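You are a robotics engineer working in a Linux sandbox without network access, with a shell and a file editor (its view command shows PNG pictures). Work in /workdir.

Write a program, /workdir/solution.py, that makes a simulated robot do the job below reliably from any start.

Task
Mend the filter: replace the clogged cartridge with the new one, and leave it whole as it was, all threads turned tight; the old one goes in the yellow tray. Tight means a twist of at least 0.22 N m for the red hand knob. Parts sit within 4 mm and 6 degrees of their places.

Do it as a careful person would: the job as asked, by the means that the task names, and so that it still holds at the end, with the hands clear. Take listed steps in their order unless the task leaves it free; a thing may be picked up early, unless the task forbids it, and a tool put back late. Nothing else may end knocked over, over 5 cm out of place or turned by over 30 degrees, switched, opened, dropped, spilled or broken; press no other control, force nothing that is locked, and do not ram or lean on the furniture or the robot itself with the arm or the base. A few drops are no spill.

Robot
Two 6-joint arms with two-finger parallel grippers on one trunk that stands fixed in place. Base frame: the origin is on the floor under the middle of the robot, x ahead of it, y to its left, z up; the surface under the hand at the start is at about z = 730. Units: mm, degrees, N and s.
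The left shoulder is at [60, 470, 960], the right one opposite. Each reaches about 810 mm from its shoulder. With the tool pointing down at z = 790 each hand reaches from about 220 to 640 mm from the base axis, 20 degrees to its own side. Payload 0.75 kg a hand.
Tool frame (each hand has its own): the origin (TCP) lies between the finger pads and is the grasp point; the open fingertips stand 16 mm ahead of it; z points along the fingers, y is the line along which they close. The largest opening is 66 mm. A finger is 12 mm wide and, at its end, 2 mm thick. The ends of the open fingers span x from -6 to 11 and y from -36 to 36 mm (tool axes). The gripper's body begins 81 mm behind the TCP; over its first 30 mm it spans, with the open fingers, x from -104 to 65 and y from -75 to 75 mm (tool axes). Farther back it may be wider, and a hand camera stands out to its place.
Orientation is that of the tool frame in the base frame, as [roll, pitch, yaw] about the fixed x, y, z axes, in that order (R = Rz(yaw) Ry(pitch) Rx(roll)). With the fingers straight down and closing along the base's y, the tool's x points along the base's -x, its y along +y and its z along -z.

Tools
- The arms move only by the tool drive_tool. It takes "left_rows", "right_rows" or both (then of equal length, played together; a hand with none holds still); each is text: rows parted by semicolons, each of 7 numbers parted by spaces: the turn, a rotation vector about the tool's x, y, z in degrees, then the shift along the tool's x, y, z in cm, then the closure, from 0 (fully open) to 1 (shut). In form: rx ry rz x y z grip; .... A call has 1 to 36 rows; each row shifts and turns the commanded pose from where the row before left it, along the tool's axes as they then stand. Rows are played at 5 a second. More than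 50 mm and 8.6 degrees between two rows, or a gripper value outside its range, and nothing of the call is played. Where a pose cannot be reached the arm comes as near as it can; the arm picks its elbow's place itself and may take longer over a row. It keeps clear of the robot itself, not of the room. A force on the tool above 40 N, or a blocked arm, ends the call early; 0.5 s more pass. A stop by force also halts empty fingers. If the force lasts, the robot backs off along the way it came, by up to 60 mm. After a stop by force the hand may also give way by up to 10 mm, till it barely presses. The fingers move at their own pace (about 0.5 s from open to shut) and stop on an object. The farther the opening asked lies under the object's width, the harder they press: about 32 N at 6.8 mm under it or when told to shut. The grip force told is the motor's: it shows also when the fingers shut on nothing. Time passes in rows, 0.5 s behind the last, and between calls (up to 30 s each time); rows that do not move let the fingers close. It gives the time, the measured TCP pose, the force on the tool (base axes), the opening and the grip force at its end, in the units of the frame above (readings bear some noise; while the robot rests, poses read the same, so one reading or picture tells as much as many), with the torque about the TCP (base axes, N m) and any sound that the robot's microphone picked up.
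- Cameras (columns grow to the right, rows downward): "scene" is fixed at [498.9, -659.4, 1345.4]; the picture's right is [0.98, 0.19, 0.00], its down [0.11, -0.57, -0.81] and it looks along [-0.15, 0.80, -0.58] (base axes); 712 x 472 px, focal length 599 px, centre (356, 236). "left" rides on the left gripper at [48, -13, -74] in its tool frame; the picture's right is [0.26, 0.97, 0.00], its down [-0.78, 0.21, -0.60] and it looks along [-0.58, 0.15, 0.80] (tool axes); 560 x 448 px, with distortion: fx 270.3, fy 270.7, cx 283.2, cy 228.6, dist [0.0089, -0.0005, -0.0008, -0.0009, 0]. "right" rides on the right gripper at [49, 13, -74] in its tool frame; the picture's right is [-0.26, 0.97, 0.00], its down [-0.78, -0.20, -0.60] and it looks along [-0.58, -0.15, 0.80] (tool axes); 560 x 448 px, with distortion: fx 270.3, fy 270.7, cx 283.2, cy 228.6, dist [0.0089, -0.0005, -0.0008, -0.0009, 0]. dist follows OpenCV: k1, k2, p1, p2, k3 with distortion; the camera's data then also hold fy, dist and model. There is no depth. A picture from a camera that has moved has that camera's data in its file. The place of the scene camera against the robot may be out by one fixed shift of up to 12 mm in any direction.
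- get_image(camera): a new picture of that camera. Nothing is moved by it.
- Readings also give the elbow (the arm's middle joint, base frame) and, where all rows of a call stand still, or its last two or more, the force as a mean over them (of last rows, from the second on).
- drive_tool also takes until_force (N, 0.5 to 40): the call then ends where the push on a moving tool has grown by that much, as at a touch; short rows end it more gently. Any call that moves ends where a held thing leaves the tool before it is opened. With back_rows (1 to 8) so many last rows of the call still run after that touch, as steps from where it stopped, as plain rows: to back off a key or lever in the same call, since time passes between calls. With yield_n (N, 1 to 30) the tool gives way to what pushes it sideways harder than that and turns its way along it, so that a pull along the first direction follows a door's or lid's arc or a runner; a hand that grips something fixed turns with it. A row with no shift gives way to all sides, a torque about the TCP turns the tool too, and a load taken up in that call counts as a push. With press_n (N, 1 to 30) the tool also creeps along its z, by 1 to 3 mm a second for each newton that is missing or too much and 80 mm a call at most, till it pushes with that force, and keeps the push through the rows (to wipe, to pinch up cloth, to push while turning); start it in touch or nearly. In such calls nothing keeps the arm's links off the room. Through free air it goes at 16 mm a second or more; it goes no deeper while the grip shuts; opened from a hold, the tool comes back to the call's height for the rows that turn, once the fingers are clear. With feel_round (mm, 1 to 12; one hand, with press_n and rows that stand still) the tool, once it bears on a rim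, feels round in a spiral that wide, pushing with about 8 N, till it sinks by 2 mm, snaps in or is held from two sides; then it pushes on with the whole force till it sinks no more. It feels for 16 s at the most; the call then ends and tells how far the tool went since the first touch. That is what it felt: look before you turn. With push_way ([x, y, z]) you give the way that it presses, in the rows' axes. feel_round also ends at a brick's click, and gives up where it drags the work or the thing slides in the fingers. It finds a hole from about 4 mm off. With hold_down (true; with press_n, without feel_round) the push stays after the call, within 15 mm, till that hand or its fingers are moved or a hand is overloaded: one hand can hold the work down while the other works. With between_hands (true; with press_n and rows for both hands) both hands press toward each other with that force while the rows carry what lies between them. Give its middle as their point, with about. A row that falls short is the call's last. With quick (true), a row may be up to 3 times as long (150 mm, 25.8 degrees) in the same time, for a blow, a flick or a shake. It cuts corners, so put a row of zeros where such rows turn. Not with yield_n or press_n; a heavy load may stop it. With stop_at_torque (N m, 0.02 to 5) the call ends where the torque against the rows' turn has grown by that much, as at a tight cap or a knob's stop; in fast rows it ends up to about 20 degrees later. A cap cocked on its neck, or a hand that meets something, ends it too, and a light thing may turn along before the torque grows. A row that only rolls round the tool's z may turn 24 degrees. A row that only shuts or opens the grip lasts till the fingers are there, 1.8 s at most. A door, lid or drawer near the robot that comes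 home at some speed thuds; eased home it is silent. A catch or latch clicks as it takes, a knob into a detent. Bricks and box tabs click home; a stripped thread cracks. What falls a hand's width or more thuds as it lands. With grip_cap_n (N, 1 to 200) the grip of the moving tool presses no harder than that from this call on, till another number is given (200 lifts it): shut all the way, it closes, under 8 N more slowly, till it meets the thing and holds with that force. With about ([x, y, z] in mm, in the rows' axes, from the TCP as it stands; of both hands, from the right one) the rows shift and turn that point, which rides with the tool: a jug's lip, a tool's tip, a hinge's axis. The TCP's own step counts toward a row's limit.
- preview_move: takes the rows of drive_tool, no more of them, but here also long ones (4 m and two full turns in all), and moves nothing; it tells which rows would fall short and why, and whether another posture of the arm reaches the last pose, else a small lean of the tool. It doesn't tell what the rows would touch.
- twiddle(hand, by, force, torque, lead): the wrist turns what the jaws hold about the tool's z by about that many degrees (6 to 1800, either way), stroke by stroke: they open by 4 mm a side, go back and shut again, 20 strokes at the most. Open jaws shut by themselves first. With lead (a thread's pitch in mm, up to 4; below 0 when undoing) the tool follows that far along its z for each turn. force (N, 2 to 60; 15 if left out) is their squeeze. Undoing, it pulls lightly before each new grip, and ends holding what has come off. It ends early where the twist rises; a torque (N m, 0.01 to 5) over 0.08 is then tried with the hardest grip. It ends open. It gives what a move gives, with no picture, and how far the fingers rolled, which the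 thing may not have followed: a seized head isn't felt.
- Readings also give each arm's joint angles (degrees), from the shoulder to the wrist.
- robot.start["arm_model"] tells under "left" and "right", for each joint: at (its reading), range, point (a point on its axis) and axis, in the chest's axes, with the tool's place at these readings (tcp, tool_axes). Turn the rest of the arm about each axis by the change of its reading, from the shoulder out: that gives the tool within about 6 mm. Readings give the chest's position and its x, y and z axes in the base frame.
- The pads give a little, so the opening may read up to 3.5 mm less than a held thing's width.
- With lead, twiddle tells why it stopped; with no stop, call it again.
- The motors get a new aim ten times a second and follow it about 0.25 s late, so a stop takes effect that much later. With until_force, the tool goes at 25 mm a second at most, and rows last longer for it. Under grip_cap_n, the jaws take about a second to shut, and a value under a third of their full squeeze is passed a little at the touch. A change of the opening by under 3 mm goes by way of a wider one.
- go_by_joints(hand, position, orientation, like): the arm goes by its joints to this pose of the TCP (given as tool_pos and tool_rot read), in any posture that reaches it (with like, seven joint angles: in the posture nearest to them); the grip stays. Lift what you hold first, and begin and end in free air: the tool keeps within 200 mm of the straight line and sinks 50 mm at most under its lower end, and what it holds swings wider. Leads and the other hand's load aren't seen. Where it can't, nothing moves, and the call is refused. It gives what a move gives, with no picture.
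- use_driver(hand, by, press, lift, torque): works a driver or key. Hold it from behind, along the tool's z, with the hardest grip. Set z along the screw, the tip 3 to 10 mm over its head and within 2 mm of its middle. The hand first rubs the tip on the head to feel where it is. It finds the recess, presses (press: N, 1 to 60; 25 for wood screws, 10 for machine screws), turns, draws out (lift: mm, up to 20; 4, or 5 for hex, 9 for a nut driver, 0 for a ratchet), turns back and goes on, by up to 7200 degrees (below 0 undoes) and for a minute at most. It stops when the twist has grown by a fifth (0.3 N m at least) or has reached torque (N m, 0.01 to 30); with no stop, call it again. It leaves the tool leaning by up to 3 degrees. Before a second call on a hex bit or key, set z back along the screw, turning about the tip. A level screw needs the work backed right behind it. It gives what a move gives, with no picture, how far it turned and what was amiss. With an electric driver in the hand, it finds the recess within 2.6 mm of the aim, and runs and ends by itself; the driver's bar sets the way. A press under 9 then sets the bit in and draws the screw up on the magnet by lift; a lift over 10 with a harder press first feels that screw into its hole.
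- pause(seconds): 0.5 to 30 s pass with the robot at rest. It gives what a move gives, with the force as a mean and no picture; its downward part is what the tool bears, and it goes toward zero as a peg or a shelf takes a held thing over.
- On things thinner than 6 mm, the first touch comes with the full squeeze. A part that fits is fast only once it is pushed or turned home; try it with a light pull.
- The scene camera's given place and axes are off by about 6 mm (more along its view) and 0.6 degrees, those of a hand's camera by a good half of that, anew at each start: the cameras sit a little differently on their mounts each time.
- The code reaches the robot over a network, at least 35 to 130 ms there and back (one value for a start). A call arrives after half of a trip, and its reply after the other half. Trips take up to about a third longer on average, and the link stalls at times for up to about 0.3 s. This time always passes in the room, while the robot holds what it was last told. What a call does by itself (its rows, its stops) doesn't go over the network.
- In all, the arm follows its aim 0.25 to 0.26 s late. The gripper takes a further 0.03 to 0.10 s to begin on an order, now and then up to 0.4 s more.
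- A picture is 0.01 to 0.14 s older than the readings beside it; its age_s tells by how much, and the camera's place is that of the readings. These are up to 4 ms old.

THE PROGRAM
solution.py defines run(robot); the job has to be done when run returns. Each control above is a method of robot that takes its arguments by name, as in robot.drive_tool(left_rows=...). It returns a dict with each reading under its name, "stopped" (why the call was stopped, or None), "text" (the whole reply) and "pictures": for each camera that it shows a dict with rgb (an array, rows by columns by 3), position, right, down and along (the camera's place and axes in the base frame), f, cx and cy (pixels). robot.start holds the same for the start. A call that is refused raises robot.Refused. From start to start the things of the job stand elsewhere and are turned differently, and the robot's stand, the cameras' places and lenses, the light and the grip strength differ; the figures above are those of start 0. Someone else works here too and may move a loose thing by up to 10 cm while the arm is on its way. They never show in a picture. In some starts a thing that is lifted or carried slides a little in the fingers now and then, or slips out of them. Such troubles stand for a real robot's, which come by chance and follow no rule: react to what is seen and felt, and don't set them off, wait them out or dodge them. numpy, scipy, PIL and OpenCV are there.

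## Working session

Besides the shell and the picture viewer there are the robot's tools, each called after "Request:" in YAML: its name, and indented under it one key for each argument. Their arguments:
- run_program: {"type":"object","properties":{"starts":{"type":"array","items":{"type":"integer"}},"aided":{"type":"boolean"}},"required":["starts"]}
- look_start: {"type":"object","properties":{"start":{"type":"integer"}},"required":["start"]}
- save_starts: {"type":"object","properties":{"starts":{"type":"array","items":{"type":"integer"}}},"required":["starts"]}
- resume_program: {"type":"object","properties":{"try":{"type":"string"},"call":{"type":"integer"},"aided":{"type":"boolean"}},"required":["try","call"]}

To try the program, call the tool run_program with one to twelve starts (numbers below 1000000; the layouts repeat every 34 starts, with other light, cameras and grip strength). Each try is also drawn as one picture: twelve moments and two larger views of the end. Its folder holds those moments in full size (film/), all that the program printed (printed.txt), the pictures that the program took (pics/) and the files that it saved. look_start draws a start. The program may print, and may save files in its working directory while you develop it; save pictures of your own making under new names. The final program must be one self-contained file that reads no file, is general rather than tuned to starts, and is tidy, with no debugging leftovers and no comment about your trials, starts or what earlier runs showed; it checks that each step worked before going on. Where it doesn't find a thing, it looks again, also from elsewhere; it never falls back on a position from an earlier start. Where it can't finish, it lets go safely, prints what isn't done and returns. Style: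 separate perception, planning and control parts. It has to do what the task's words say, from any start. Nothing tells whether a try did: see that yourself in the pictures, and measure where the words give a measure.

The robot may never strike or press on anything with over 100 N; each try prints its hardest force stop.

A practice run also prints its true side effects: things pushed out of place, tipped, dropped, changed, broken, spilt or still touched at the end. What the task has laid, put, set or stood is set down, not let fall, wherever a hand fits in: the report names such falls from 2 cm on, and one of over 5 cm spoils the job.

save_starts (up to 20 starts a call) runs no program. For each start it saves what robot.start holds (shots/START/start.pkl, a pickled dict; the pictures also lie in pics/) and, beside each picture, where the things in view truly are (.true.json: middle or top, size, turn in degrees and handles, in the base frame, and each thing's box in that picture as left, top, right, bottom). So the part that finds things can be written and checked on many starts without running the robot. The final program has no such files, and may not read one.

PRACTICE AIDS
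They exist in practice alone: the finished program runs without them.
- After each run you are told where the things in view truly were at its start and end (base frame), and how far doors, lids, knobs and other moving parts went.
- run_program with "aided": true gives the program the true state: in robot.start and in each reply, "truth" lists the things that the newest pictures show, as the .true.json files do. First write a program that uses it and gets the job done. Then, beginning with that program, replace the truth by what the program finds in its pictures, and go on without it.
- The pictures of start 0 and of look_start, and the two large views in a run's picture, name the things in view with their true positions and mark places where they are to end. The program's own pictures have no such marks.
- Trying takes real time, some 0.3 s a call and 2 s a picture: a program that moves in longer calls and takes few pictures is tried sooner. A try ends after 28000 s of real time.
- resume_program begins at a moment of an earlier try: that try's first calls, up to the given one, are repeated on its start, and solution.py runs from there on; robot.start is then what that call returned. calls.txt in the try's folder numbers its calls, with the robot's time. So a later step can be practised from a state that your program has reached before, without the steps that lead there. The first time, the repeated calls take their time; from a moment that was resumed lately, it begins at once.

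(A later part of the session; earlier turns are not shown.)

Request:
run_program:
  starts: [310,341,342,344,347,348,351,352,356,357,363,367]

```text
start 310: the program ran to its end; ended at 497 s after 245 calls; force stops 0; side effects: none; picture: runs/038_start310/film.png
truly, at the start (base frame, mm): new cartridge middle [601.0, -220.0, 756.0], turned 87.0 degrees; filter hood middle [420.0, -50.0, 834.0], turned -90.0 degrees; red hand knob middle [420.0, -50.0, 885.0], turned -90.0 degrees; clogged cartridge middle [420.0, -50.0, 804.0], turned -90.0 degrees; yellow tray top [420.0, 195.0, 746.0], turned -90.0 degrees; dust filter pot middle [420.0, -50.0, 813.0], turned -90.0 degrees; yellow tray middle [420.0, 195.0, 757.0], turned -90.0 degrees; filter kit board middle [410.0, -50.0, 736.0], turned -90.0 degrees
truly, at the end (base frame, mm): new cartridge middle [421.0, -50.0, 804.0], turned -121.0 degrees; filter hood middle [421.0, -51.0, 834.0], turned -86.0 degrees; red hand knob middle [421.0, -50.0, 885.0], turned 0.0 degrees; clogged cartridge middle [420.0, 194.0, 788.0], turned -107.0 degrees; yellow tray top [420.0, 195.0, 746.0], turned -90.0 degrees; dust filter pot middle [421.0, -50.0, 813.0], turned -90.0 degrees; filter kit board middle [410.0, -50.0, 736.0], turned -90.0 degrees; yellow tray middle [420.0, 195.0, 757.0], turned -90.0 degrees; spindle leaflet middle [524.0, 680.0, 863.0], turned -90.0 degrees
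DONE

start 341: the program ran to its end; ended at 510 s after 258 calls; force stops 0; side effects: none; picture: runs/038_start341/film.png
truly, at the start (base frame, mm): new cartridge middle [643.0, -184.0, 756.0], turned 89.0 degrees; filter hood middle [470.0, -100.0, 834.0], turned -90.0 degrees; red hand knob middle [470.0, -100.0, 885.0], turned -90.0 degrees; clogged cartridge middle [470.0, -100.0, 804.0], turned -90.0 degrees; yellow tray top [470.0, 145.0, 746.0], turned -90.0 degrees; yellow tray middle [470.0, 145.0, 757.0], turned -90.0 degrees; dust filter pot middle [470.0, -100.0, 813.0], turned -90.0 degrees; filter kit board middle [460.0, -100.0, 736.0], turned -90.0 degrees
truly, at the end (base frame, mm): new cartridge middle [470.0, -99.0, 804.0], turned 179.0 degrees; filter hood middle [471.0, -100.0, 834.0], turned -85.0 degrees; red hand knob middle [470.0, -100.0, 885.0], turned 125.0 degrees; clogged cartridge middle [471.0, 142.0, 788.0], turned -55.0 degrees; yellow tray top [470.0, 145.0, 746.0], turned -90.0 degrees; dust filter pot middle [470.0, -100.0, 813.0], turned -90.0 degrees; filter kit board middle [460.0, -100.0, 736.0], turned -90.0 degrees; spindle leaflet middle [573.0, 630.0, 863.0], turned -90.0 degrees; yellow tray middle [470.0, 145.0, 757.0], turned -90.0 degrees
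26 stand up the new cartridge: the new cartridge slipped out of the fingers
106 take off the hood: the hood slipped out of the fingers
DONE

start 342: the program ran to its end; ended at 424 s after 215 calls; force stops 0; side effects: none; picture: runs/038_start342/film.png
truly, at the start (base frame, mm): new cartridge middle [481.0, -245.0, 784.0], turned -144.0 degrees; filter hood middle [420.0, 50.0, 834.0], turned -90.0 degrees; red hand knob middle [420.0, 50.0, 885.0], turned -90.0 degrees; clogged cartridge middle [420.0, 50.0, 804.0], turned -90.0 degrees; yellow tray top [420.0, 295.0, 746.0], turned -90.0 degrees; dust filter pot middle [420.0, 50.0, 813.0], turned -90.0 degrees; filter kit board middle [410.0, 50.0, 736.0], turned -90.0 degrees; yellow tray middle [420.0, 295.0, 757.0], turned -90.0 degrees
truly, at the end (base frame, mm): new cartridge middle [422.0, 48.0, 804.0], turned 67.0 degrees; filter hood middle [421.0, 49.0, 834.0], turned -89.0 degrees; red hand knob middle [421.0, 49.0, 885.0], turned -171.0 degrees; clogged cartridge middle [422.0, 292.0, 788.0], turned -69.0 degrees; dust filter pot middle [421.0, 49.0, 813.0], turned -90.0 degrees; yellow tray middle [420.0, 295.0, 757.0], turned -90.0 degrees; filter kit board middle [410.0, 50.0, 736.0], turned -90.0 degrees; blue mailer left inner wall middle [115.0, -686.0, 731.0], turned to 0.0 degrees (shut 90.0, open 0.0)
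truly, parts that move: blue mailer left inner wall turns from 90 (shut) to 0 (open) degrees: 0 at the start, 0 to 0 on the way, 0 at the end
DONE

start 344: the program ran to its end; ended at 495 s after 233 calls; force stops 0; side effects: none; picture: runs/038_start344/film.png
truly, at the start (base frame, mm): new cartridge middle [601.0, -220.0, 756.0], turned 87.0 degrees; filter hood middle [420.0, -50.0, 834.0], turned -90.0 degrees; red hand knob middle [420.0, -50.0, 885.0], turned -90.0 degrees; clogged cartridge middle [420.0, -50.0, 804.0], turned -90.0 degrees; yellow tray top [420.0, 195.0, 746.0], turned -90.0 degrees; yellow tray middle [420.0, 195.0, 757.0], turned -90.0 degrees; dust filter pot middle [420.0, -50.0, 813.0], turned -90.0 degrees; filter kit board middle [410.0, -50.0, 736.0], turned -90.0 degrees
truly, at the end (base frame, mm): new cartridge middle [421.0, -48.0, 804.0], turned -114.0 degrees; filter hood middle [420.0, -49.0, 834.0], turned -92.0 degrees; red hand knob middle [421.0, -49.0, 885.0], turned 1.0 degrees; clogged cartridge middle [422.0, 193.0, 788.0], turned -110.0 degrees; yellow tray top [420.0, 195.0, 746.0], turned -90.0 degrees; dust filter pot middle [421.0, -49.0, 813.0], turned -90.0 degrees; filter kit board middle [410.0, -50.0, 736.0], turned -90.0 degrees; gold trimming burr middle [335.0, 690.0, 773.0], turned -90.0 degrees; yellow tray middle [420.0, 195.0, 757.0], turned -90.0 degrees; spindle leaflet middle [524.0, 680.0, 863.0], turned -90.0 degrees
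DONE

start 347: the program ran to its end; ended at 441 s after 216 calls; force stops 0; side effects: none; picture: runs/038_start347/film.png
truly, at the start (base frame, mm): new cartridge middle [598.0, -36.0, 756.0], turned -89.0 degrees; filter hood middle [420.0, 50.0, 834.0], turned -90.0 degrees; red hand knob middle [420.0, 50.0, 885.0], turned -90.0 degrees; clogged cartridge middle [420.0, 50.0, 804.0], turned -90.0 degrees; yellow tray top [420.0, 295.0, 746.0], turned -90.0 degrees; dust filter pot middle [420.0, 50.0, 813.0], turned -90.0 degrees; filter kit board middle [410.0, 50.0, 736.0], turned -90.0 degrees; yellow tray middle [420.0, 295.0, 757.0], turned -90.0 degrees
truly, at the end (base frame, mm): new cartridge middle [420.0, 49.0, 804.0], turned -45.0 degrees; filter hood middle [420.0, 49.0, 834.0], turned -89.0 degrees; red hand knob middle [420.0, 50.0, 885.0], turned 79.0 degrees; clogged cartridge middle [421.0, 292.0, 788.0], turned -70.0 degrees; yellow tray top [420.0, 295.0, 746.0], turned -90.0 degrees; dust filter pot middle [420.0, 50.0, 813.0], turned -90.0 degrees; yellow tray middle [420.0, 295.0, 757.0], turned -90.0 degrees; filter kit board middle [410.0, 50.0, 736.0], turned -90.0 degrees
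truly, parts that move: blue mailer left inner wall turns from 90 (shut) to 0 (open) degrees: 0 at the start, 0 to 0 on the way, 0 at the end
DONE

start 348: the program ran to its end; ended at 507 s after 260 calls; force stops 0; side effects: none; picture: runs/038_start348/film.png
truly, at the start (base frame, mm): new cartridge middle [647.0, -208.0, 756.0], turned 90.0 degrees; filter hood middle [470.0, 50.0, 834.0], turned -90.0 degrees; red hand knob middle [470.0, 50.0, 885.0], turned -90.0 degrees; clogged cartridge middle [470.0, 50.0, 804.0], turned -90.0 degrees; yellow tray top [470.0, 295.0, 746.0], turned -90.0 degrees; yellow tray middle [470.0, 295.0, 757.0], turned -90.0 degrees; dust filter pot middle [470.0, 50.0, 813.0], turned -90.0 degrees; filter kit board middle [460.0, 50.0, 736.0], turned -90.0 degrees
truly, at the end (base frame, mm): new cartridge middle [471.0, 49.0, 804.0], turned 36.0 degrees; filter hood middle [469.0, 50.0, 834.0], turned -77.0 degrees; red hand knob middle [470.0, 49.0, 885.0], turned -155.0 degrees; clogged cartridge middle [471.0, 293.0, 788.0], turned -69.0 degrees; yellow tray top [470.0, 295.0, 746.0], turned -90.0 degrees; dust filter pot middle [470.0, 49.0, 813.0], turned -90.0 degrees; yellow tray middle [470.0, 295.0, 757.0], turned -90.0 degrees; filter kit board middle [460.0, 50.0, 736.0], turned -90.0 degrees; pad carton middle [165.0, -580.0, 738.0], turned -86.0 degrees; blue mailer left inner wall middle [165.0, -686.0, 731.0], turned to 0.0 degrees (shut 90.0, open 0.0); blue mailer left wall top middle [165.0, -720.0, 731.0], turned to 0.0 degrees (shut 90.0, open 0.0)
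truly, parts that move: blue mailer left inner wall turns from 90 (shut) to 0 (open) degrees: 0 at the start, 0 to 0 on the way, 0 at the end; blue mailer left wall top turns from 90 (shut) to 0 (open) degrees: 0 at the start, 0 to 0 on the way, 0 at the end
DONE

start 351: the program ran to its end; ended at 457 s after 229 calls; force stops 0; side effects: none; picture: runs/038_start351/film.png
truly, at the start (base frame, mm): new cartridge middle [376.0, -360.0, 784.0], turned -53.0 degrees; filter hood middle [420.0, -50.0, 834.0], turned -90.0 degrees; red hand knob middle [420.0, -50.0, 885.0], turned -90.0 degrees; clogged cartridge middle [420.0, -50.0, 804.0], turned -90.0 degrees; yellow tray top [420.0, 195.0, 746.0], turned -90.0 degrees; dust filter pot middle [420.0, -50.0, 813.0], turned -90.0 degrees; yellow tray middle [420.0, 195.0, 757.0], turned -90.0 degrees; filter kit board middle [410.0, -50.0, 736.0], turned -90.0 degrees
truly, at the end (base frame, mm): new cartridge middle [421.0, -49.0, 804.0], turned 104.0 degrees; filter hood middle [421.0, -49.0, 834.0], turned -79.0 degrees; red hand knob middle [420.0, -50.0, 885.0], turned -180.0 degrees; clogged cartridge middle [422.0, 193.0, 788.0], turned -124.0 degrees; yellow tray top [420.0, 195.0, 746.0], turned -90.0 degrees; dust filter pot middle [420.0, -50.0, 813.0], turned -90.0 degrees; filter kit board middle [410.0, -50.0, 736.0], turned -90.0 degrees; gold trimming burr middle [335.0, 690.0, 773.0], turned -90.0 degrees; yellow tray middle [420.0, 195.0, 757.0], turned -90.0 degrees; spindle leaflet middle [524.0, 680.0, 863.0], turned -90.0 degrees
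85 put the old cartridge in the tray: the old cartridge slipped out of the fingers
DONE

start 352: the program ran to its end; ended at 673 s after 418 calls; force stops 0; side effects: none; picture: runs/038_start352/film.png
truly, at the start (base frame, mm): new cartridge middle [386.0, -215.0, 784.0], turned 148.0 degrees; filter hood middle [420.0, 0.0, 834.0], turned -90.0 degrees; red hand knob middle [420.0, 0.0, 885.0], turned -90.0 degrees; clogged cartridge middle [420.0, 0.0, 804.0], turned -90.0 degrees; yellow tray top [420.0, 245.0, 746.0], turned -90.0 degrees; yellow tray middle [420.0, 245.0, 757.0], turned -90.0 degrees; dust filter pot middle [420.0, 0.0, 813.0], turned -90.0 degrees; filter kit board middle [410.0, 0.0, 736.0], turned -90.0 degrees
truly, at the end (base frame, mm): new cartridge middle [421.0, 2.0, 804.0], turned -166.0 degrees; filter hood middle [419.0, 1.0, 834.0], turned -84.0 degrees; red hand knob middle [420.0, 1.0, 885.0], turned -180.0 degrees; clogged cartridge middle [420.0, 244.0, 788.0], turned 176.0 degrees; yellow tray top [420.0, 245.0, 746.0], turned -90.0 degrees; dust filter pot middle [420.0, 1.0, 813.0], turned -90.0 degrees; yellow tray middle [420.0, 245.0, 757.0], turned -90.0 degrees; filter kit board middle [410.0, 1.0, 736.0], turned -90.0 degrees; spindle leaflet middle [523.0, 730.0, 863.0], turned -90.0 degrees
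109 put the old cartridge in the tray: the old cartridge slipped out of the fingers
124 put the old cartridge in the tray: the old cartridge slipped out of the fingers
DONE

start 356: the program ran to its end; ended at 502 s after 274 calls; force stops 0; side effects: none; picture: runs/038_start356/film.png
truly, at the start (base frame, mm): new cartridge middle [519.0, -154.0, 784.0], turned 152.0 degrees; filter hood middle [470.0, 50.0, 834.0], turned -90.0 degrees; red hand knob middle [470.0, 50.0, 885.0], turned -90.0 degrees; clogged cartridge middle [470.0, 50.0, 804.0], turned -90.0 degrees; yellow tray top [470.0, 295.0, 746.0], turned -90.0 degrees; dust filter pot middle [470.0, 50.0, 813.0], turned -90.0 degrees; filter kit board middle [460.0, 50.0, 736.0], turned -90.0 degrees; yellow tray middle [470.0, 295.0, 757.0], turned -90.0 degrees
truly, at the end (base frame, mm): new cartridge middle [472.0, 49.0, 804.0], turned 158.0 degrees; filter hood middle [472.0, 50.0, 834.0], turned -81.0 degrees; red hand knob middle [472.0, 49.0, 885.0], turned 160.0 degrees; clogged cartridge middle [471.0, 291.0, 788.0], turned -60.0 degrees; yellow tray top [471.0, 295.0, 746.0], turned -90.0 degrees; dust filter pot middle [472.0, 49.0, 813.0], turned -90.0 degrees; yellow tray middle [471.0, 295.0, 757.0], turned -90.0 degrees; filter kit board middle [460.0, 50.0, 736.0], turned -90.0 degrees; pad carton middle [165.0, -580.0, 738.0], turned -86.0 degrees
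DONE

start 357: the program ran to its end; ended at 582 s after 331 calls; force stops 0; side effects: none; picture: runs/038_start357/film.png
truly, at the start (base frame, mm): new cartridge middle [435.0, -290.0, 784.0], turned -153.0 degrees; filter hood middle [420.0, 0.0, 834.0], turned -90.0 degrees; red hand knob middle [420.0, 0.0, 885.0], turned -90.0 degrees; clogged cartridge middle [420.0, 0.0, 804.0], turned -90.0 degrees; yellow tray top [420.0, 245.0, 746.0], turned -90.0 degrees; yellow tray middle [420.0, 245.0, 757.0], turned -90.0 degrees; dust filter pot middle [420.0, 0.0, 813.0], turned -90.0 degrees; filter kit board middle [410.0, 0.0, 736.0], turned -90.0 degrees
truly, at the end (base frame, mm): new cartridge middle [427.0, 4.0, 804.0], turned -98.0 degrees; filter hood middle [425.0, 2.0, 834.0], turned -51.0 degrees; red hand knob middle [426.0, 3.0, 885.0], turned -100.0 degrees; clogged cartridge middle [422.0, 242.0, 788.0], turned -97.0 degrees; yellow tray top [420.0, 246.0, 746.0], turned -90.0 degrees; dust filter pot middle [426.0, 3.0, 813.0], turned -89.0 degrees; yellow tray middle [420.0, 246.0, 757.0], turned -90.0 degrees; filter kit board middle [410.0, 1.0, 736.0], turned -90.0 degrees; spindle leaflet middle [524.0, 730.0, 863.0], turned -90.0 degrees
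DONE

start 363: the program ran to its end; ended at 308 s after 168 calls; force stops 0; side effects: filter pot was pushed out of place; picture: runs/038_start363/film.png
truly, at the start (base frame, mm): new cartridge middle [534.0, -232.0, 784.0], turned 77.0 degrees; filter hood middle [470.0, 50.0, 834.0], turned -90.0 degrees; red hand knob middle [470.0, 50.0, 885.0], turned -90.0 degrees; clogged cartridge middle [470.0, 50.0, 804.0], turned -90.0 degrees; yellow tray top [470.0, 295.0, 746.0], turned -90.0 degrees; yellow tray middle [470.0, 295.0, 757.0], turned -90.0 degrees; dust filter pot middle [470.0, 50.0, 813.0], turned -90.0 degrees; filter kit board middle [460.0, 50.0, 736.0], turned -90.0 degrees
truly, at the end (base frame, mm): new cartridge middle [534.0, -232.0, 784.0], turned 77.0 degrees; filter hood middle [450.0, 186.0, 834.0], turned -154.0 degrees; red hand knob middle [451.0, 186.0, 886.0], turned -151.0 degrees; clogged cartridge middle [450.0, 187.0, 804.0], turned -157.0 degrees; yellow tray top [482.0, 324.0, 746.0], turned -87.0 degrees; yellow tray middle [482.0, 324.0, 757.0], turned -87.0 degrees; filter kit board middle [460.0, 50.0, 736.0], turned -90.0 degrees; dust filter pot middle [451.0, 186.0, 813.0], turned -155.0 degrees
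truly, parts that move: blue mailer left inner wall turns from 90 (shut) to 0 (open) degrees: 0 at the start, 0 to 0 on the way, 0 at the end; blue mailer left lid wing turns from 90 (shut) to 0 (open) degrees: 0 at the start, 0 to 0 on the way, 0 at the end
24 take off the knob: the knob slipped out of the fingers
59 take off the knob: the knob is not to be seen
94 take off the knob: the knob is not to be seen
129 take off the knob: the knob is not to be seen
164 take off the knob: the knob is not to be seen
Not done: take off the knob

start 367: the program ran to its end; ended at 414 s after 214 calls; force stops 0; side effects: none; picture: runs/038_start367/film.png
truly, at the start (base frame, mm): new cartridge middle [497.0, -338.0, 756.0], turned -1.0 degrees; filter hood middle [420.0, 50.0, 834.0], turned -90.0 degrees; red hand knob middle [420.0, 50.0, 885.0], turned -90.0 degrees; clogged cartridge middle [420.0, 50.0, 804.0], turned -90.0 degrees; yellow tray top [420.0, 295.0, 746.0], turned -90.0 degrees; yellow tray middle [420.0, 295.0, 757.0], turned -90.0 degrees; dust filter pot middle [420.0, 50.0, 813.0], turned -90.0 degrees; filter kit board middle [410.0, 50.0, 736.0], turned -90.0 degrees
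truly, at the end (base frame, mm): new cartridge middle [422.0, 48.0, 804.0], turned -145.0 degrees; filter hood middle [421.0, 48.0, 834.0], turned -99.0 degrees; red hand knob middle [421.0, 49.0, 885.0], turned 46.0 degrees; clogged cartridge middle [422.0, 293.0, 788.0], turned -79.0 degrees; yellow tray top [421.0, 295.0, 746.0], turned -90.0 degrees; dust filter pot middle [421.0, 49.0, 813.0], turned -90.0 degrees; yellow tray middle [421.0, 295.0, 757.0], turned -90.0 degrees; filter kit board middle [410.0, 50.0, 736.0], turned -90.0 degrees
truly, parts that move: blue mailer left inner wall turns from 90 (shut) to 0 (open) degrees: 0 at the start, 0 to 0 on the way, 0 at the end
DONE
```

```bash
cd /workdir; awk '$1<=27' runs/038_start363/trace.txt | sed 's/dq\[[^]]*\] err\[[^]]*\]//; s/  */ /g; s/\.0\b//g' | grep -v checkpoint | cut -c1-230
```

```text
0 == find_kit
0 look l 1 b174/224 pl58/63 pot[-0.3 0. ] y-0 
0 look r 1 b211/233 pl38/38 pot[-0.4 0. ] y0 
0 tray True [ 0. 245. 742.] y0 
0 == search new cartridge 
0 sightings new cartridge [ 70. -284. 777.]t2 [ 70. -284. 777.]t2 [ 66. -282. 785.]t0 
1 l t7.4 r12 p[-173.9 370.4 1034.4] q[ 10.6 -20. 114.2 -0.7 88.5 39.6] F[ 1.5 -0.1 1.7] Tz-0.00 w66 tilt[ 1.2 -0.8] 
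2 r t10.2 r11 p[ -70.5 -336.9 956.8] q[ 26.9 -3.4 116.6 3. 46.7 0.6] F[-1.9 -0.6 -2.5] Tz0.00 w66 tilt[17.4 10.5] 
3 look r 1 b82/93 pl34/34 pot[-0.3 -0.1] y-0 
3 sightings new cartridge [ 64. -282. 784.]t0 [ 64. -282. 784.]t0 [ 64. -282. 784.]t0 
3 confirm new cartridge True [ 65.2 -281.5 782.7] tilt0 
3 == stand_up_new
3 == take_off knob
3 == fetch knob left
3 == pick left knob 
4 r t16.1 r11 p[-173.7 -471. 1032.3] q[ 10.2 -22.2 117.5 1.8 84.5 1. ] F[-0.9 0. 0. ] Tz0.02 w66 tilt[0.8 0.6] 
5 l t20.6 r19 p[ 0.3 -2.8 909. ] q[ 45.4 61.8 17.7 -1.6 102.5 9.4] F[ 5.8 -6. -1.7] Tz0.03 w66 tilt[ 1.8 -1.2] 
6 look l 1 b77/77 pl8/14 pot[-0.3 -0.1] y-0 
6 follow knob True [ -1. -0.9 881.3] tilt0 
7 l t23 r8 p[ -5.1 -2.1 890. ] q[45.4 57.5 31.7 -1. 92.8 9.3] F[-8.9 8.5 -1.2] Tz0.02 w66 tilt[ 4.4 -3.9] 
8 look l 0 b0/66 pl0/19 pot[-0.3 -0.1] y-0 
8 follow knob False False 
9 l t24.5 r4 p[ -0.2 -5.2 888. ] q[45.2 59. 29.3 -0.7 92.9 8.7] F[-0.5 0.5 1. ] Tz0.02 w66 tilt[ 4.8 -4.7] 
10 l t25.9 r4 p[ 1.4 -5.2 887.6] q[45. 59.1 29.1 -0.5 92.7 8.8] F[ 1.2 -2. -0.5] Tz-0.02 w66 tilt[ 4.7 -5. ] 
11 l t27.3 r4 p[ 0.5 -2.6 884.9] q[45. 58.3 31.2 -0.7 91.7 9.1] F[ 0.9 -1.6 -0.4] Tz0.00 w66 tilt[ 4.8 -4.6] 
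12 l t28.7 r4 p[ -1.3 -0.9 885. ] q[45. 58. 31.7 -0.7 92. 9.1] F[ 6. -7.2 -0.6] Tz-0.02 w66 tilt[ 4.4 -4.3] 
13 l t30.2 r4 p[ -0.6 -1.1 890.9] q[44.8 57.3 31.9 -0.3 91.9 9. ] F[ 1. 0.2 -1.2] Tz-0.02 w66 tilt[ 4.5 -5. ] 
14 l t31.6 r3 p[ -1.4 -1.9 891.1] q[45. 57.5 31.5 -0.4 92.2 9.2] F[-4.6 4.5 -0.6] Tz-0.04 w38.2 tilt[ 4.5 -4.8] 
14 == unscrew left
14 == regrip left -150
15 l t33.2 r2 p[ -1.4 -2.5 893.1] q[45. 57.7 30.7 -0.4 92.8 9.2] F[-6.5 6. -1.9] Tz0.02 w52.2 tilt[ 4.5 -4.8] 
16 l t35.5 r8 p[ -1.1 -1.3 892.5] q[ 45. 57.3 31.5 -0.6 92.2 -134.5] F[ 6.4 -5.6 1.6] Tz-0.05 w52.2 tilt[ 4.6 -4.8] 
17 look l 0 b20/51 pl6/13 pot[-0.3 -0.1] y-0 
17 follow knob True [ 2.2 -4.7 900.1] tilt3 
18 l t37.1 r4 p[ 1.6 -5.1 905. ] q[ 45.2 55. 33.9 -1.1 89.4 -134.7] F[-1.5 2.5 -2.6] Tz-0.01 w52.2 tilt[ 7. -6.4] 
19 l t38.6 r4 p[ 2.5 -3.8 909.2] q[ 44.9 53.9 35.1 -0.8 88.6 -134.4] F[ 5.1 -5.8 0.5] Tz0.01 w52.2 tilt[ 7.2 -7.1] 
20 l t40 r3 p[ 2.6 -3.3 909. ] q[ 44.9 53.8 35.3 -0.9 88.4 -134.3] F[ 6.1 -4.7 0. ] Tz-0.03 w37.2 tilt[ 7.3 -7. ] 
21 l t43.5 r15 p[ 4.9 -5.6 910.9] q[ 45. 53.8 35. -1.1 87.8 164.5] F[ 9.3 -9.4 0.9] Tz0.14 w35.5 held[ 6.7 -6.1 890. ][-5.9 3.4] 
21 == comes_free left
22 l t45.3 r6 p[ 4.4 -5.2 910.9] q[ 45. 53.9 34.9 -1.1 88.1 164.7] F[ 9.3 -9.6 -12.2] Tz0.10 w35.5 held[ 6.1 -5.7 890. ][-5.7 3.3] 
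22 == lift_off left
23 l t46.5 r3 p[ 4.6 -5.4 911.8] q[ 44.9 54.6 33.4 -0.8 89.3 164.7] F[ -4.2 5.1 -11.7] Tz0.04 w35.5 held[ 6.1 -5.8 890.8][-5.2 3.2] 
23 == stand_aside left 
23 == put left [ 30. 130. 742.]
23 == hover left [ 30. 130. 742.]
24 l t49.5 r16 p[ 25. 130.1 911.9] q[ 32.1 41.2 57.9 1.3 85.7 152.1] F[-2.6 2.7 -1.5] Tz0.02 w25.2 tilt[ 1.1 -3.9] stopped in row 10 (left hand): the held thing left the tool; the commanded pose is now the measured one
24 !!! take off the knob: the knob slipped out of the fingers
24 == recover
24 == come_clear
25 l t50.5 r1 p[ 24.1 130.5 919.1] q[ 32.1 39.9 58.8 1.3 85.2 152.2] F[ 7.9 -5.6 0.5] Tz0.00 w25.2 tilt[ 1.8 -4.4] 
26 l t52.9 r2 p[ 24.8 131.3 918.9] q[ 32.1 39.8 59. 1. 85. 152.1] F[ 4.8 -1.7 1.4] Tz-0.01 w66 tilt[ 2.1 -4.2] 
27 l t54.9 r7 p[ 24.2 130.2 976.9] q[ 32.1 37.1 52.7 1.3 92.3 152.7] F[ 6. -4. 1.6] Tz-0.02 w66 tilt[ 3.4 -5.4] 
```

```bash
cd /workdir && wc -l src/*.py && ls && cat src/a_head.py src/b_vision.py
```

```text
   163 src/a_head.py
   279 src/b_vision.py
   115 src/c_models.py
   413 src/d_scene.py
   377 src/e_plan.py
   222 src/f_control.py
   502 src/g_job.py
  2071 total
__pycache__
dev
pics
runs
shots
solution.py
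src
start0
"""Replace the clogged cartridge of the dust filter and close the filter again.

All places are given in the kit frame: its origin lies on the floor under the filter's
stud, x points across the board to the wall, y along the board to the tray, z up.
Units are mm, degrees, N and N m.
"""
from collections import namedtuple
from functools import lru_cache, partial
from itertools import chain, product, takewhile

import cv2
import numpy as np
from scipy.linalg import block_diag
from scipy.ndimage import gaussian_filter1d
from scipy.spatial.transform import Rotation

# ======================================================================================
# Geometry
# ======================================================================================

EX, EY, EZ = np.eye(3)
UPSIDE_DOWN = np.diag([-1.0, 1.0, -1.0])
SWIVEL, SHOULDER, ELBOW, FOREARM, WRIST, ROLL = range(6)


def vec(*values):
    return np.array(values, float)


def norm(v):
    return np.linalg.norm(v, axis=-1)


def unit(v):
    v = np.asarray(v, float)
    return v / (norm(v)[..., None] + 1e-12)


def turn(rotvec):
    return Rotation.from_rotvec(np.asarray(rotvec, float), degrees=True).as_matrix()


def rotvec(matrix):
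    return Rotation.from_matrix(matrix).as_rotvec(degrees=True)


def turn_onto(a, b):
    """The smallest rotation that takes direction a to direction b."""
    axis = np.cross(a, b)
    return turn(unit(axis) * np.degrees(np.arctan2(norm(axis), np.dot(a, b))))


def level(angle):
    """The level unit vector at this angle from x."""
    return vec(np.cos(np.radians(angle)), np.sin(np.radians(angle)), 0)


def bearing(v):
    return float(np.degrees(np.arctan2(v[1], v[0])))


def wrapped(angle, period=360):
    return (angle + period / 2) % period - period / 2


def angle_between(a, b):
    return float(np.degrees(np.arctan2(norm(np.cross(a, b)), np.dot(a, b))))


class Pose:
    """A rigid transform; `a @ b` chains two of them, `a(points)` maps points."""

    def __init__(self, p=(0, 0, 0), R=None):
        self.p = np.array(p, float)
        self.R = np.eye(3) if R is None else np.array(R, float)

    def __matmul__(self, other):
        return Pose(self.p + self.R @ other.p, self.R @ other.R)

    def __call__(self, points):
        return np.asarray(points, float) @ self.R.T + self.p

    @property
    def axis(self):
        return self.R[:, 2]

    def inverse(self):
        return Pose(-self.R.T @ self.p, self.R.T)

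    def shifted(self, step):
        return Pose(self.p + step, self.R)

    def nudged(self, twist):
        """Turned about its own origin by twist[:3] and shifted by twist[3:]."""
        return Pose(self.p + twist[3:6], turn(twist[:3]) @ self.R)

    def spun(self, angle):
        """Turned about its own z."""
        return Pose(self.p, self.R @ turn(angle * EZ))

    def twist_to(self, other):
        return np.r_[rotvec(other.R @ self.R.T), other.p - self.p]


class Kinematics:
    """One arm's six joints, from the robot's own arm model, in the base frame.

    On either arm the last joint's angle is counted so that it grows as a screw is undone.
    """

    def __init__(self, start, side):
        model = start["arm_model"][side]
        chest = Pose(start["chest position"], np.array(start["chest axes"]).T)
        tool_axes = Rotation.from_matrix(np.array(model["tool_axes"]).T).as_matrix()
        self.tool = chest @ Pose(model["tcp"], tool_axes)
        self.joints = [i for i, (lo, hi) in enumerate(model["range"]) if hi > lo]
        axes = unit(np.array(model["axis"])[self.joints] @ chest.R.T)
        self.signs = np.r_[np.ones(ROLL), -np.sign(axes[ROLL] @ self.tool.axis)]
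        self.axes = axes * self.signs[:, None]
        self.rest = self.angles(model["at"])
        self.limits = np.sort(np.array(model["range"], float)[self.joints] * self.signs[:, None])
        self.points = chest(model["point"])[self.joints]
        self.shoulder = self.points[SHOULDER]

    def angles(self, readings):
        return np.array(readings, float)[self.joints] * self.signs

    def chain(self, q):
        """The tool's pose, and each joint's axis and a point on it."""
        R, t, axes, points = np.eye(3), np.zeros(3), [], []
        for Q, axis, point in zip(turn(self.axes * (q - self.rest)[:, None]), self.axes, self.points):
            axes.append(R @ axis)
            points.append(R @ point + t)
            R, t = R @ Q, t + R @ (point - Q @ point)
        return Pose(t, R) @ self.tool, np.array(axes), np.array(points)

    def forward(self, q):
        return self.chain(q)[0]

    def velocities(self, q, point=(0, 0, 0)):
        """The tool's turn and the shift of a point in its frame for one degree of each joint."""
        pose, axes, points = self.chain(q)
        return pose, np.vstack([axes.T, np.radians(np.cross(axes, pose(point) - points)).T])

    def inverse(self, goal, q):
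        """The joint angles near q that come closest to the goal, and by how much they miss it."""
        weight, q = vec(4, 4, 4, 1, 1, 1), q.copy()
        pose, J = self.velocities(q)
        q[ROLL] += rotvec(goal.R @ (turn_onto(pose.axis, goal.axis) @ pose.R).T) @ J[:3, ROLL]
        for _ in range(40):
            pose, J = self.velocities(q)
            error, J = pose.twist_to(goal) * weight, J * weight[:, None]
            step = np.linalg.solve(J.T @ J + np.eye(6) * (0.01 + 0.01 * norm(error)), J.T @ error)
            q, before = q + step * min(1, 15 / (abs(step).max() + 1e-9)), q
            q[:ROLL] = np.clip(q[:ROLL], *self.limits[:ROLL].T)
            if abs(q - before).max() < 2e-3:
                break
        if q[WRIST] < 0:
            q[FOREARM:] = wrapped(q[FOREARM] + 180), -q[WRIST], q[ROLL] + 180
        q[ROLL] = wrapped(q[ROLL])
        return q, float(norm(error))


# ======================================================================================
# Perception: pictures, model edges and fitting
# ======================================================================================

COLOURS = {
    "board": (122, 141, 127), "wood": (195, 176, 138), "wall": (186, 187, 173),
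    "label": (225, 230, 225), "pot": (62, 80, 125), "tray": (225, 220, 65),
    "knob": (205, 75, 70), "cap": (65, 130, 195), "black": (40, 40, 38),
    "neck": (65, 64, 62), "brass": (200, 160, 50), "steel": (170, 170, 165),
    "paper": (80, 77, 68), "dirt": (33, 33, 30),
}
GLOSSY, MIRRORING, PLEATED = ("knob",), ("brass",), ("paper", "dirt")


def tone(rgb):
    """Colour as (damped brightness, capped redness, blueness), little changed by light and glare."""
    red, green, blue = np.moveaxis(np.log(np.asarray(rgb, np.float32) + 10), -1, 0)
    return np.stack([0.35 * green, np.minimum(red - green, 0.65), blue - green], -1)


TONES = {name: tone(rgb) for name, rgb in COLOURS.items()}
TONES[None] = np.full(3, np.nan, np.float32)


def alike(tones, wanted):
    """Whether tones are the wanted ones; a grey has to be met more closely than a strong colour."""
    off, strength = tones - wanted, 0.3 * norm(wanted[..., 1:])
    return np.hypot(off[..., 0] / (0.25 + strength), norm(off[..., 1:]) / (0.08 + strength)) < 1


def sample(image, pixels):
    pixels = pixels.astype(np.float32)
    return cv2.remap(image, pixels[..., 0], pixels[..., 1], cv2.INTER_LINEAR, borderMode=cv2.BORDER_REPLICATE)


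class Picture:
    """One picture with its lens; `camera` is the camera's pose as far as it is known."""

    def __init__(self, data, gain=1.0):
        self.rgb = np.asarray(data["rgb"], np.float32) * np.float32(gain)
        self.size = vec(*self.rgb.shape[1::-1])
        self.focal = vec(data["f"], data.get("fy", data["f"]))
        self.centre = vec(data["cx"], data["cy"]) - 0.5
        self.dist = np.array(data.get("dist", np.zeros(5)), float)
        axes = np.column_stack([data["right"], data["down"], data["along"]])
        self.told = Pose(data["position"], Rotation.from_matrix(axes).as_matrix())
        self.camera = self.told
        self.tones = tone(cv2.GaussianBlur(self.rgb, (0, 0), 1.0))
        self.covered = np.zeros(self.rgb.shape[:2], np.uint8)

    def pixels(self, seen):
        """Where points that are given in the camera's frame show."""
        depth = np.maximum(seen[..., 2], 1e-3)
        x, y = seen[..., 0] / depth, seen[..., 1] / depth
        k1, k2, p1, p2 = self.dist[:4]
        r2 = np.minimum(x * x + y * y, 6)
        radial = 1 + r2 * (k1 + k2 * r2)
        bent = np.stack([x * radial + 2 * p1 * x * y + p2 * (r2 + 2 * x * x),
                         y * radial + 2 * p2 * x * y + p1 * (r2 + 2 * y * y)], -1)
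        return bent * self.focal + self.centre

    def project(self, points):
        return self.pixels(self.camera.inverse()(points))

    def shows(self, pixels, margin=3):
        inside = ((pixels > margin) & (pixels < self.size - 1 - margin)).all(-1)
        index = np.where(inside[..., None], pixels, 0).round().astype(int)
        return inside & (self.covered[index[..., 1], index[..., 0]] == 0)

    def hull(self, seen):
        """The outline of a body, given by points in the camera's frame."""
        return cv2.convexHull(np.clip(self.pixels(seen), -3000, 3000).astype(np.int32))

    def cover(self, seen, rim=4):
        """Leaves out the part of the picture that this body hides."""
        hull = self.hull(seen)
        cv2.fillConvexPoly(self.covered, hull, 1)
        cv2.polylines(self.covered, [hull], True, 1, 2 * rim)

    def rays(self, pixels):
        K = np.array([[self.focal[0], 0, self.centre[0]], [0, self.focal[1], self.centre[1]], [0, 0, 1]])
        flat = cv2.undistortPoints(np.asarray(pixels, float).reshape(-1, 1, 2), K, self.dist)[:, 0]
        return np.column_stack([flat, np.ones(len(flat))]) @ self.camera.R.T

    def on_level(self, pixels, z):
        """The points at height z that show at these pixels."""
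        rays = self.rays(pixels)
        return self.camera.p + rays * ((z - self.camera.p[2]) / np.minimum(rays[:, 2:], -1e-3))


class Edges:
    """Points on a model's edges: tangent, the way to the inner side, and both sides' tones."""

    def __init__(self, points=(), tangents=EX, inward=EY, inner=None, outer=None):
        self.points = np.asarray(points, float).reshape(-1, 3)
        parts = [TONES[t] if t is None or isinstance(t, str) else t for t in (inner, outer)]
        self.tangents, self.inward, self.inner, self.outer = (
            np.broadcast_to(part, self.points.shape) for part in (tangents, inward, *parts))

    def _parts(self):
        return self.points, self.tangents, self.inward, self.inner, self.outer

    def __len__(self):
        return len(self.points)

    def __getitem__(self, chosen):
        return Edges(*(part[chosen] for part in self._parts()))

    def __add__(self, other):
        return Edges(*(np.vstack(pair) for pair in zip(self._parts(), other._parts())))

    def within(self, colours):
        """Which points have one of these colours on their inner side."""
        return np.any([(self.inner == TONES[name]).all(1) for name in colours], 0)

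    def placed(self, pose):
        return Edges(pose(self.points), self.tangents @ pose.R.T, self.inward @ pose.R.T, self.inner, self.outer)


def line_edge(a, b, inward, inner, outer, count):
    a, b = np.asarray(a, float), np.asarray(b, float)
    share = (np.arange(count)[:, None] + 0.5) / count
    return Edges(a + share * (b - a), unit(b - a), np.asarray(inward, float), inner, outer)


def behind_cylinder(points, eye, foot, radius, height):
    """Which points an upright cylinder hides from the eye."""
    way = eye - points
    rise = np.where(abs(way[:, 2]) < 1e-6, 1e-6, way[:, 2])
    span = np.sort(np.clip([(foot[2] + h - points[:, 2]) / rise for h in (0, height)], 0, 1), axis=0)
    offset = points[:, :2] - foot[:2]
    nearest = np.clip(-(offset * way[:, :2]).sum(1) / ((way[:, :2] ** 2).sum(1) + 1e-9), *span)
    return (norm(offset + nearest[:, None] * way[:, :2]) < radius) & (span[1] > span[0])


def edge_frames(picture, edges, to_camera):
    """Each edge point's pixel, its outward normal and tangent there, and whether it is in view."""
    seen = to_camera(edges.points)
    at = picture.pixels(seen)
    along = unit(picture.pixels(to_camera(edges.points + 0.3 * edges.tangents)) - at)
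    normal = np.column_stack([-along[:, 1], along[:, 0]])
    inward = picture.pixels(to_camera(edges.points + 0.3 * edges.inward)) - at
    normal *= np.where((normal * inward).sum(1) > 0, -1, 1)[:, None]
    return at, normal, along, (seen[:, 2] > 15) & picture.shows(at)


def edge_score(a, b, inner, outer):
    """How well tones a and b fit the two sides of an edge; an unknown outer side is any other tone."""
    least = np.where(np.isnan(outer[..., 0]), 0.26, 0.12)
    outer = np.where(np.isnan(outer), b, outer)
    step = inner - outer
    size = np.maximum(norm(step), least)
    strength = ((a - b) * step).sum(-1) / size ** 2
    astray = norm(a - b - strength[..., None] * step) / size
    misfit = np.maximum(norm(a - inner), norm(b - outer)) / (0.17 + 0.25 * size)
    return np.clip(strength, 0, 1.2) * np.exp(-0.5 * ((astray / 0.6) ** 2 + misfit ** 2))


def find_edges(picture, at, normal, along, inner, outer, reach):
    """Searches along each normal; gives the edge's offset in pixels and how well it fits."""
    gap = 4
    steps = np.arange(-reach - 3, reach + 3.01, 0.5)
    line = at[:, None] + steps[:, None] * normal[:, None]
    profile = sum(sample(picture.rgb, line + k * along[:, None]) for k in (-1.2, 0, 1.2)) / 3
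    tones = tone(profile)
    score = edge_score(tones[:, :-2 * gap], tones[:, 2 * gap:], inner[:, None], outer[:, None])
    best = (score * np.exp(-0.5 * (steps[gap:-gap] / (1.5 * reach)) ** 2)).argmax(1)
    rows = np.arange(len(at))
    contrast = profile[rows, best] - profile[rows, best + 2 * gap]
    slope = -gaussian_filter1d((profile * contrast[:, None]).sum(2), 1.6, axis=1, order=1, mode="nearest")
    near = abs(np.arange(len(steps)) - (best + gap)[:, None]) <= gap
    peak = np.clip(np.where(near, slope, -np.inf).argmax(1), 1, len(steps) - 2)
    before, top, after = (slope[rows, peak + k] for k in (-1, 0, 1))
    fine = np.clip(0.5 * (before - after) / np.minimum(before - 2 * top + after, -1e-9), -1, 1)
    return steps[peak] + 0.5 * fine, score[rows, best] * (top >= before) * (top >= after)


class Estimate:
    """A pose with the covariance of its turn and shift."""

    def __init__(self, pose, covariance):
        self.pose, self.covariance = pose, covariance


class Match:
    """How many of a model's edge points were looked for in a picture, and how many agree."""

    def __init__(self, count, tried):
        self.count, self.tried, self.share = count, tried, count / max(tried, 1)


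def spread(*deviations):
    return np.diag(np.square(np.array(deviations, float)))


SEARCH_STAGES = ((18, 6), (12, 4), (8, 2), (5, 1), (3, 0.6), (2, 0.4))     # reach and tolerance in pixels


GLARE = 0.15        # the weight of an outline that is found too far in, where glare hides a glossy part's rim

Pairs = namedtuple("Pairs", "points found normals glossy tried")


def fit_poses(priors, views, reach=12):
    """Refines several estimates together; gives them and a Match for each view.

    A view is (picture, model, place): model(eye) gives the edges that show from a point in the
    model's frame, and place(*poses) maps that frame into the camera's.
    """
    prior = block_diag(*(np.linalg.inv(estimate.covariance) for estimate in priors))
    twist = np.zeros(len(prior))

    def poses(guess):
        return [estimate.pose.nudged(part) for estimate, part in zip(priors, guess.reshape(-1, 6))]

    def misses(guess):
        moved = poses(guess)
        return [((picture.pixels(place(*moved)(pair.points)) - pair.found) * pair.normals).sum(1)
                for (picture, _, place), pair in zip(views, pairs)]

    for search, tolerance in (stage for stage in SEARCH_STAGES if stage[0] <= reach):
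        pairs = [pair_edges(picture, model, place(*poses(twist)), search) for picture, model, place in views]
        miss = np.concatenate(misses(twist))
        J = np.column_stack([(np.concatenate(misses(twist + 1e-3 * e)) - miss) / 1e-3 for e in np.eye(len(twist))])
        glossy = np.concatenate([pair.glossy for pair in pairs])
        for _ in range(4):
            weight = np.where(glossy & (miss > 0.3), GLARE, 1) / (1 + (miss / tolerance) ** 2)
            information = J.T @ (weight[:, None] * J) + prior
            step = -np.linalg.solve(information, J.T @ (weight * miss) + prior @ twist)
            twist, miss = twist + step, miss + J @ step
    covariance = np.linalg.inv(information)
    estimates = [Estimate(pose, covariance[6 * k:6 * k + 6, 6 * k:6 * k + 6]) for k, pose in enumerate(poses(twist))]
    matches = []
    for miss, (picture, _, place), pair in zip(misses(twist), views, pairs):
        tolerance = np.maximum(0.8, 0.5 * picture.focal[0] / place(*poses(twist))(pair.points)[:, 2])
        matches.append(Match(int((abs(miss - 0.5 * tolerance * pair.glossy) < tolerance).sum()), pair.tried))
    return estimates, matches


def pair_edges(picture, model, to_camera, reach):
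    """A model's points, the pixels where their edges were found, the normals there, and how many should show."""
    edges = model(to_camera.inverse().p)
    at, normal, along, shown = edge_frames(picture, edges, to_camera)
    edges, at, normal, along = edges[shown], at[shown], normal[shown], along[shown]
    if not len(edges):
        return Pairs(edges.points, at, normal, np.zeros(0, bool), 0)
    offset, score = find_edges(picture, at, normal, along, edges.inner, edges.outer, reach)
    good = score > 0.2
    found, tried = at + offset[:, None] * normal, (~edges.within(PLEATED) & (good | ~edges.within(MIRRORING))).sum()
    return Pairs(edges.points[good], found[good], normal[good], edges.within(GLOSSY)[good], tried)


def rate_guesses(picture, model, places, gap=4):
    """How well a model's edges agree with the picture at each of many similar places in the camera's frame."""
    middle = places[len(places) // 2]
    edges = model(middle.inverse().p)
    if not len(edges):
        return np.zeros(len(places))
    normal = edge_frames(picture, edges, middle)[1]
    seen = np.array([place(edges.points) for place in places])
    at = picture.pixels(seen)
    score = edge_score(sample(picture.tones, at - gap * normal), sample(picture.tones, at + gap * normal),
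                       edges.inner, edges.outer)
    return (score * (seen[..., 2] > 15) * picture.shows(at)).sum(1)


def fit_pose(picture, model, place, covariance, guesses, reach=8, gap=4):
    """Takes the best of the guesses at one pose and refines it; gives an Estimate and a Match."""
    best = rate_guesses(picture, model, [place(guess) for guess in guesses], gap).argmax() if len(guesses) > 1 else 0
    estimates, matches = fit_poses([Estimate(guesses[best], covariance)], [(picture, model, place)], reach)
    return estimates[0], matches[0]


def grid(*spans):
    """All combinations of offsets; each span is (largest offset, step). The middle row is zero."""
    axes = [np.arange(-(reach // step), reach // step + 1) * step for reach, step in spans]
    return np.stack(np.meshgrid(*axes, indexing="ij"), -1).reshape(-1, len(spans))
```

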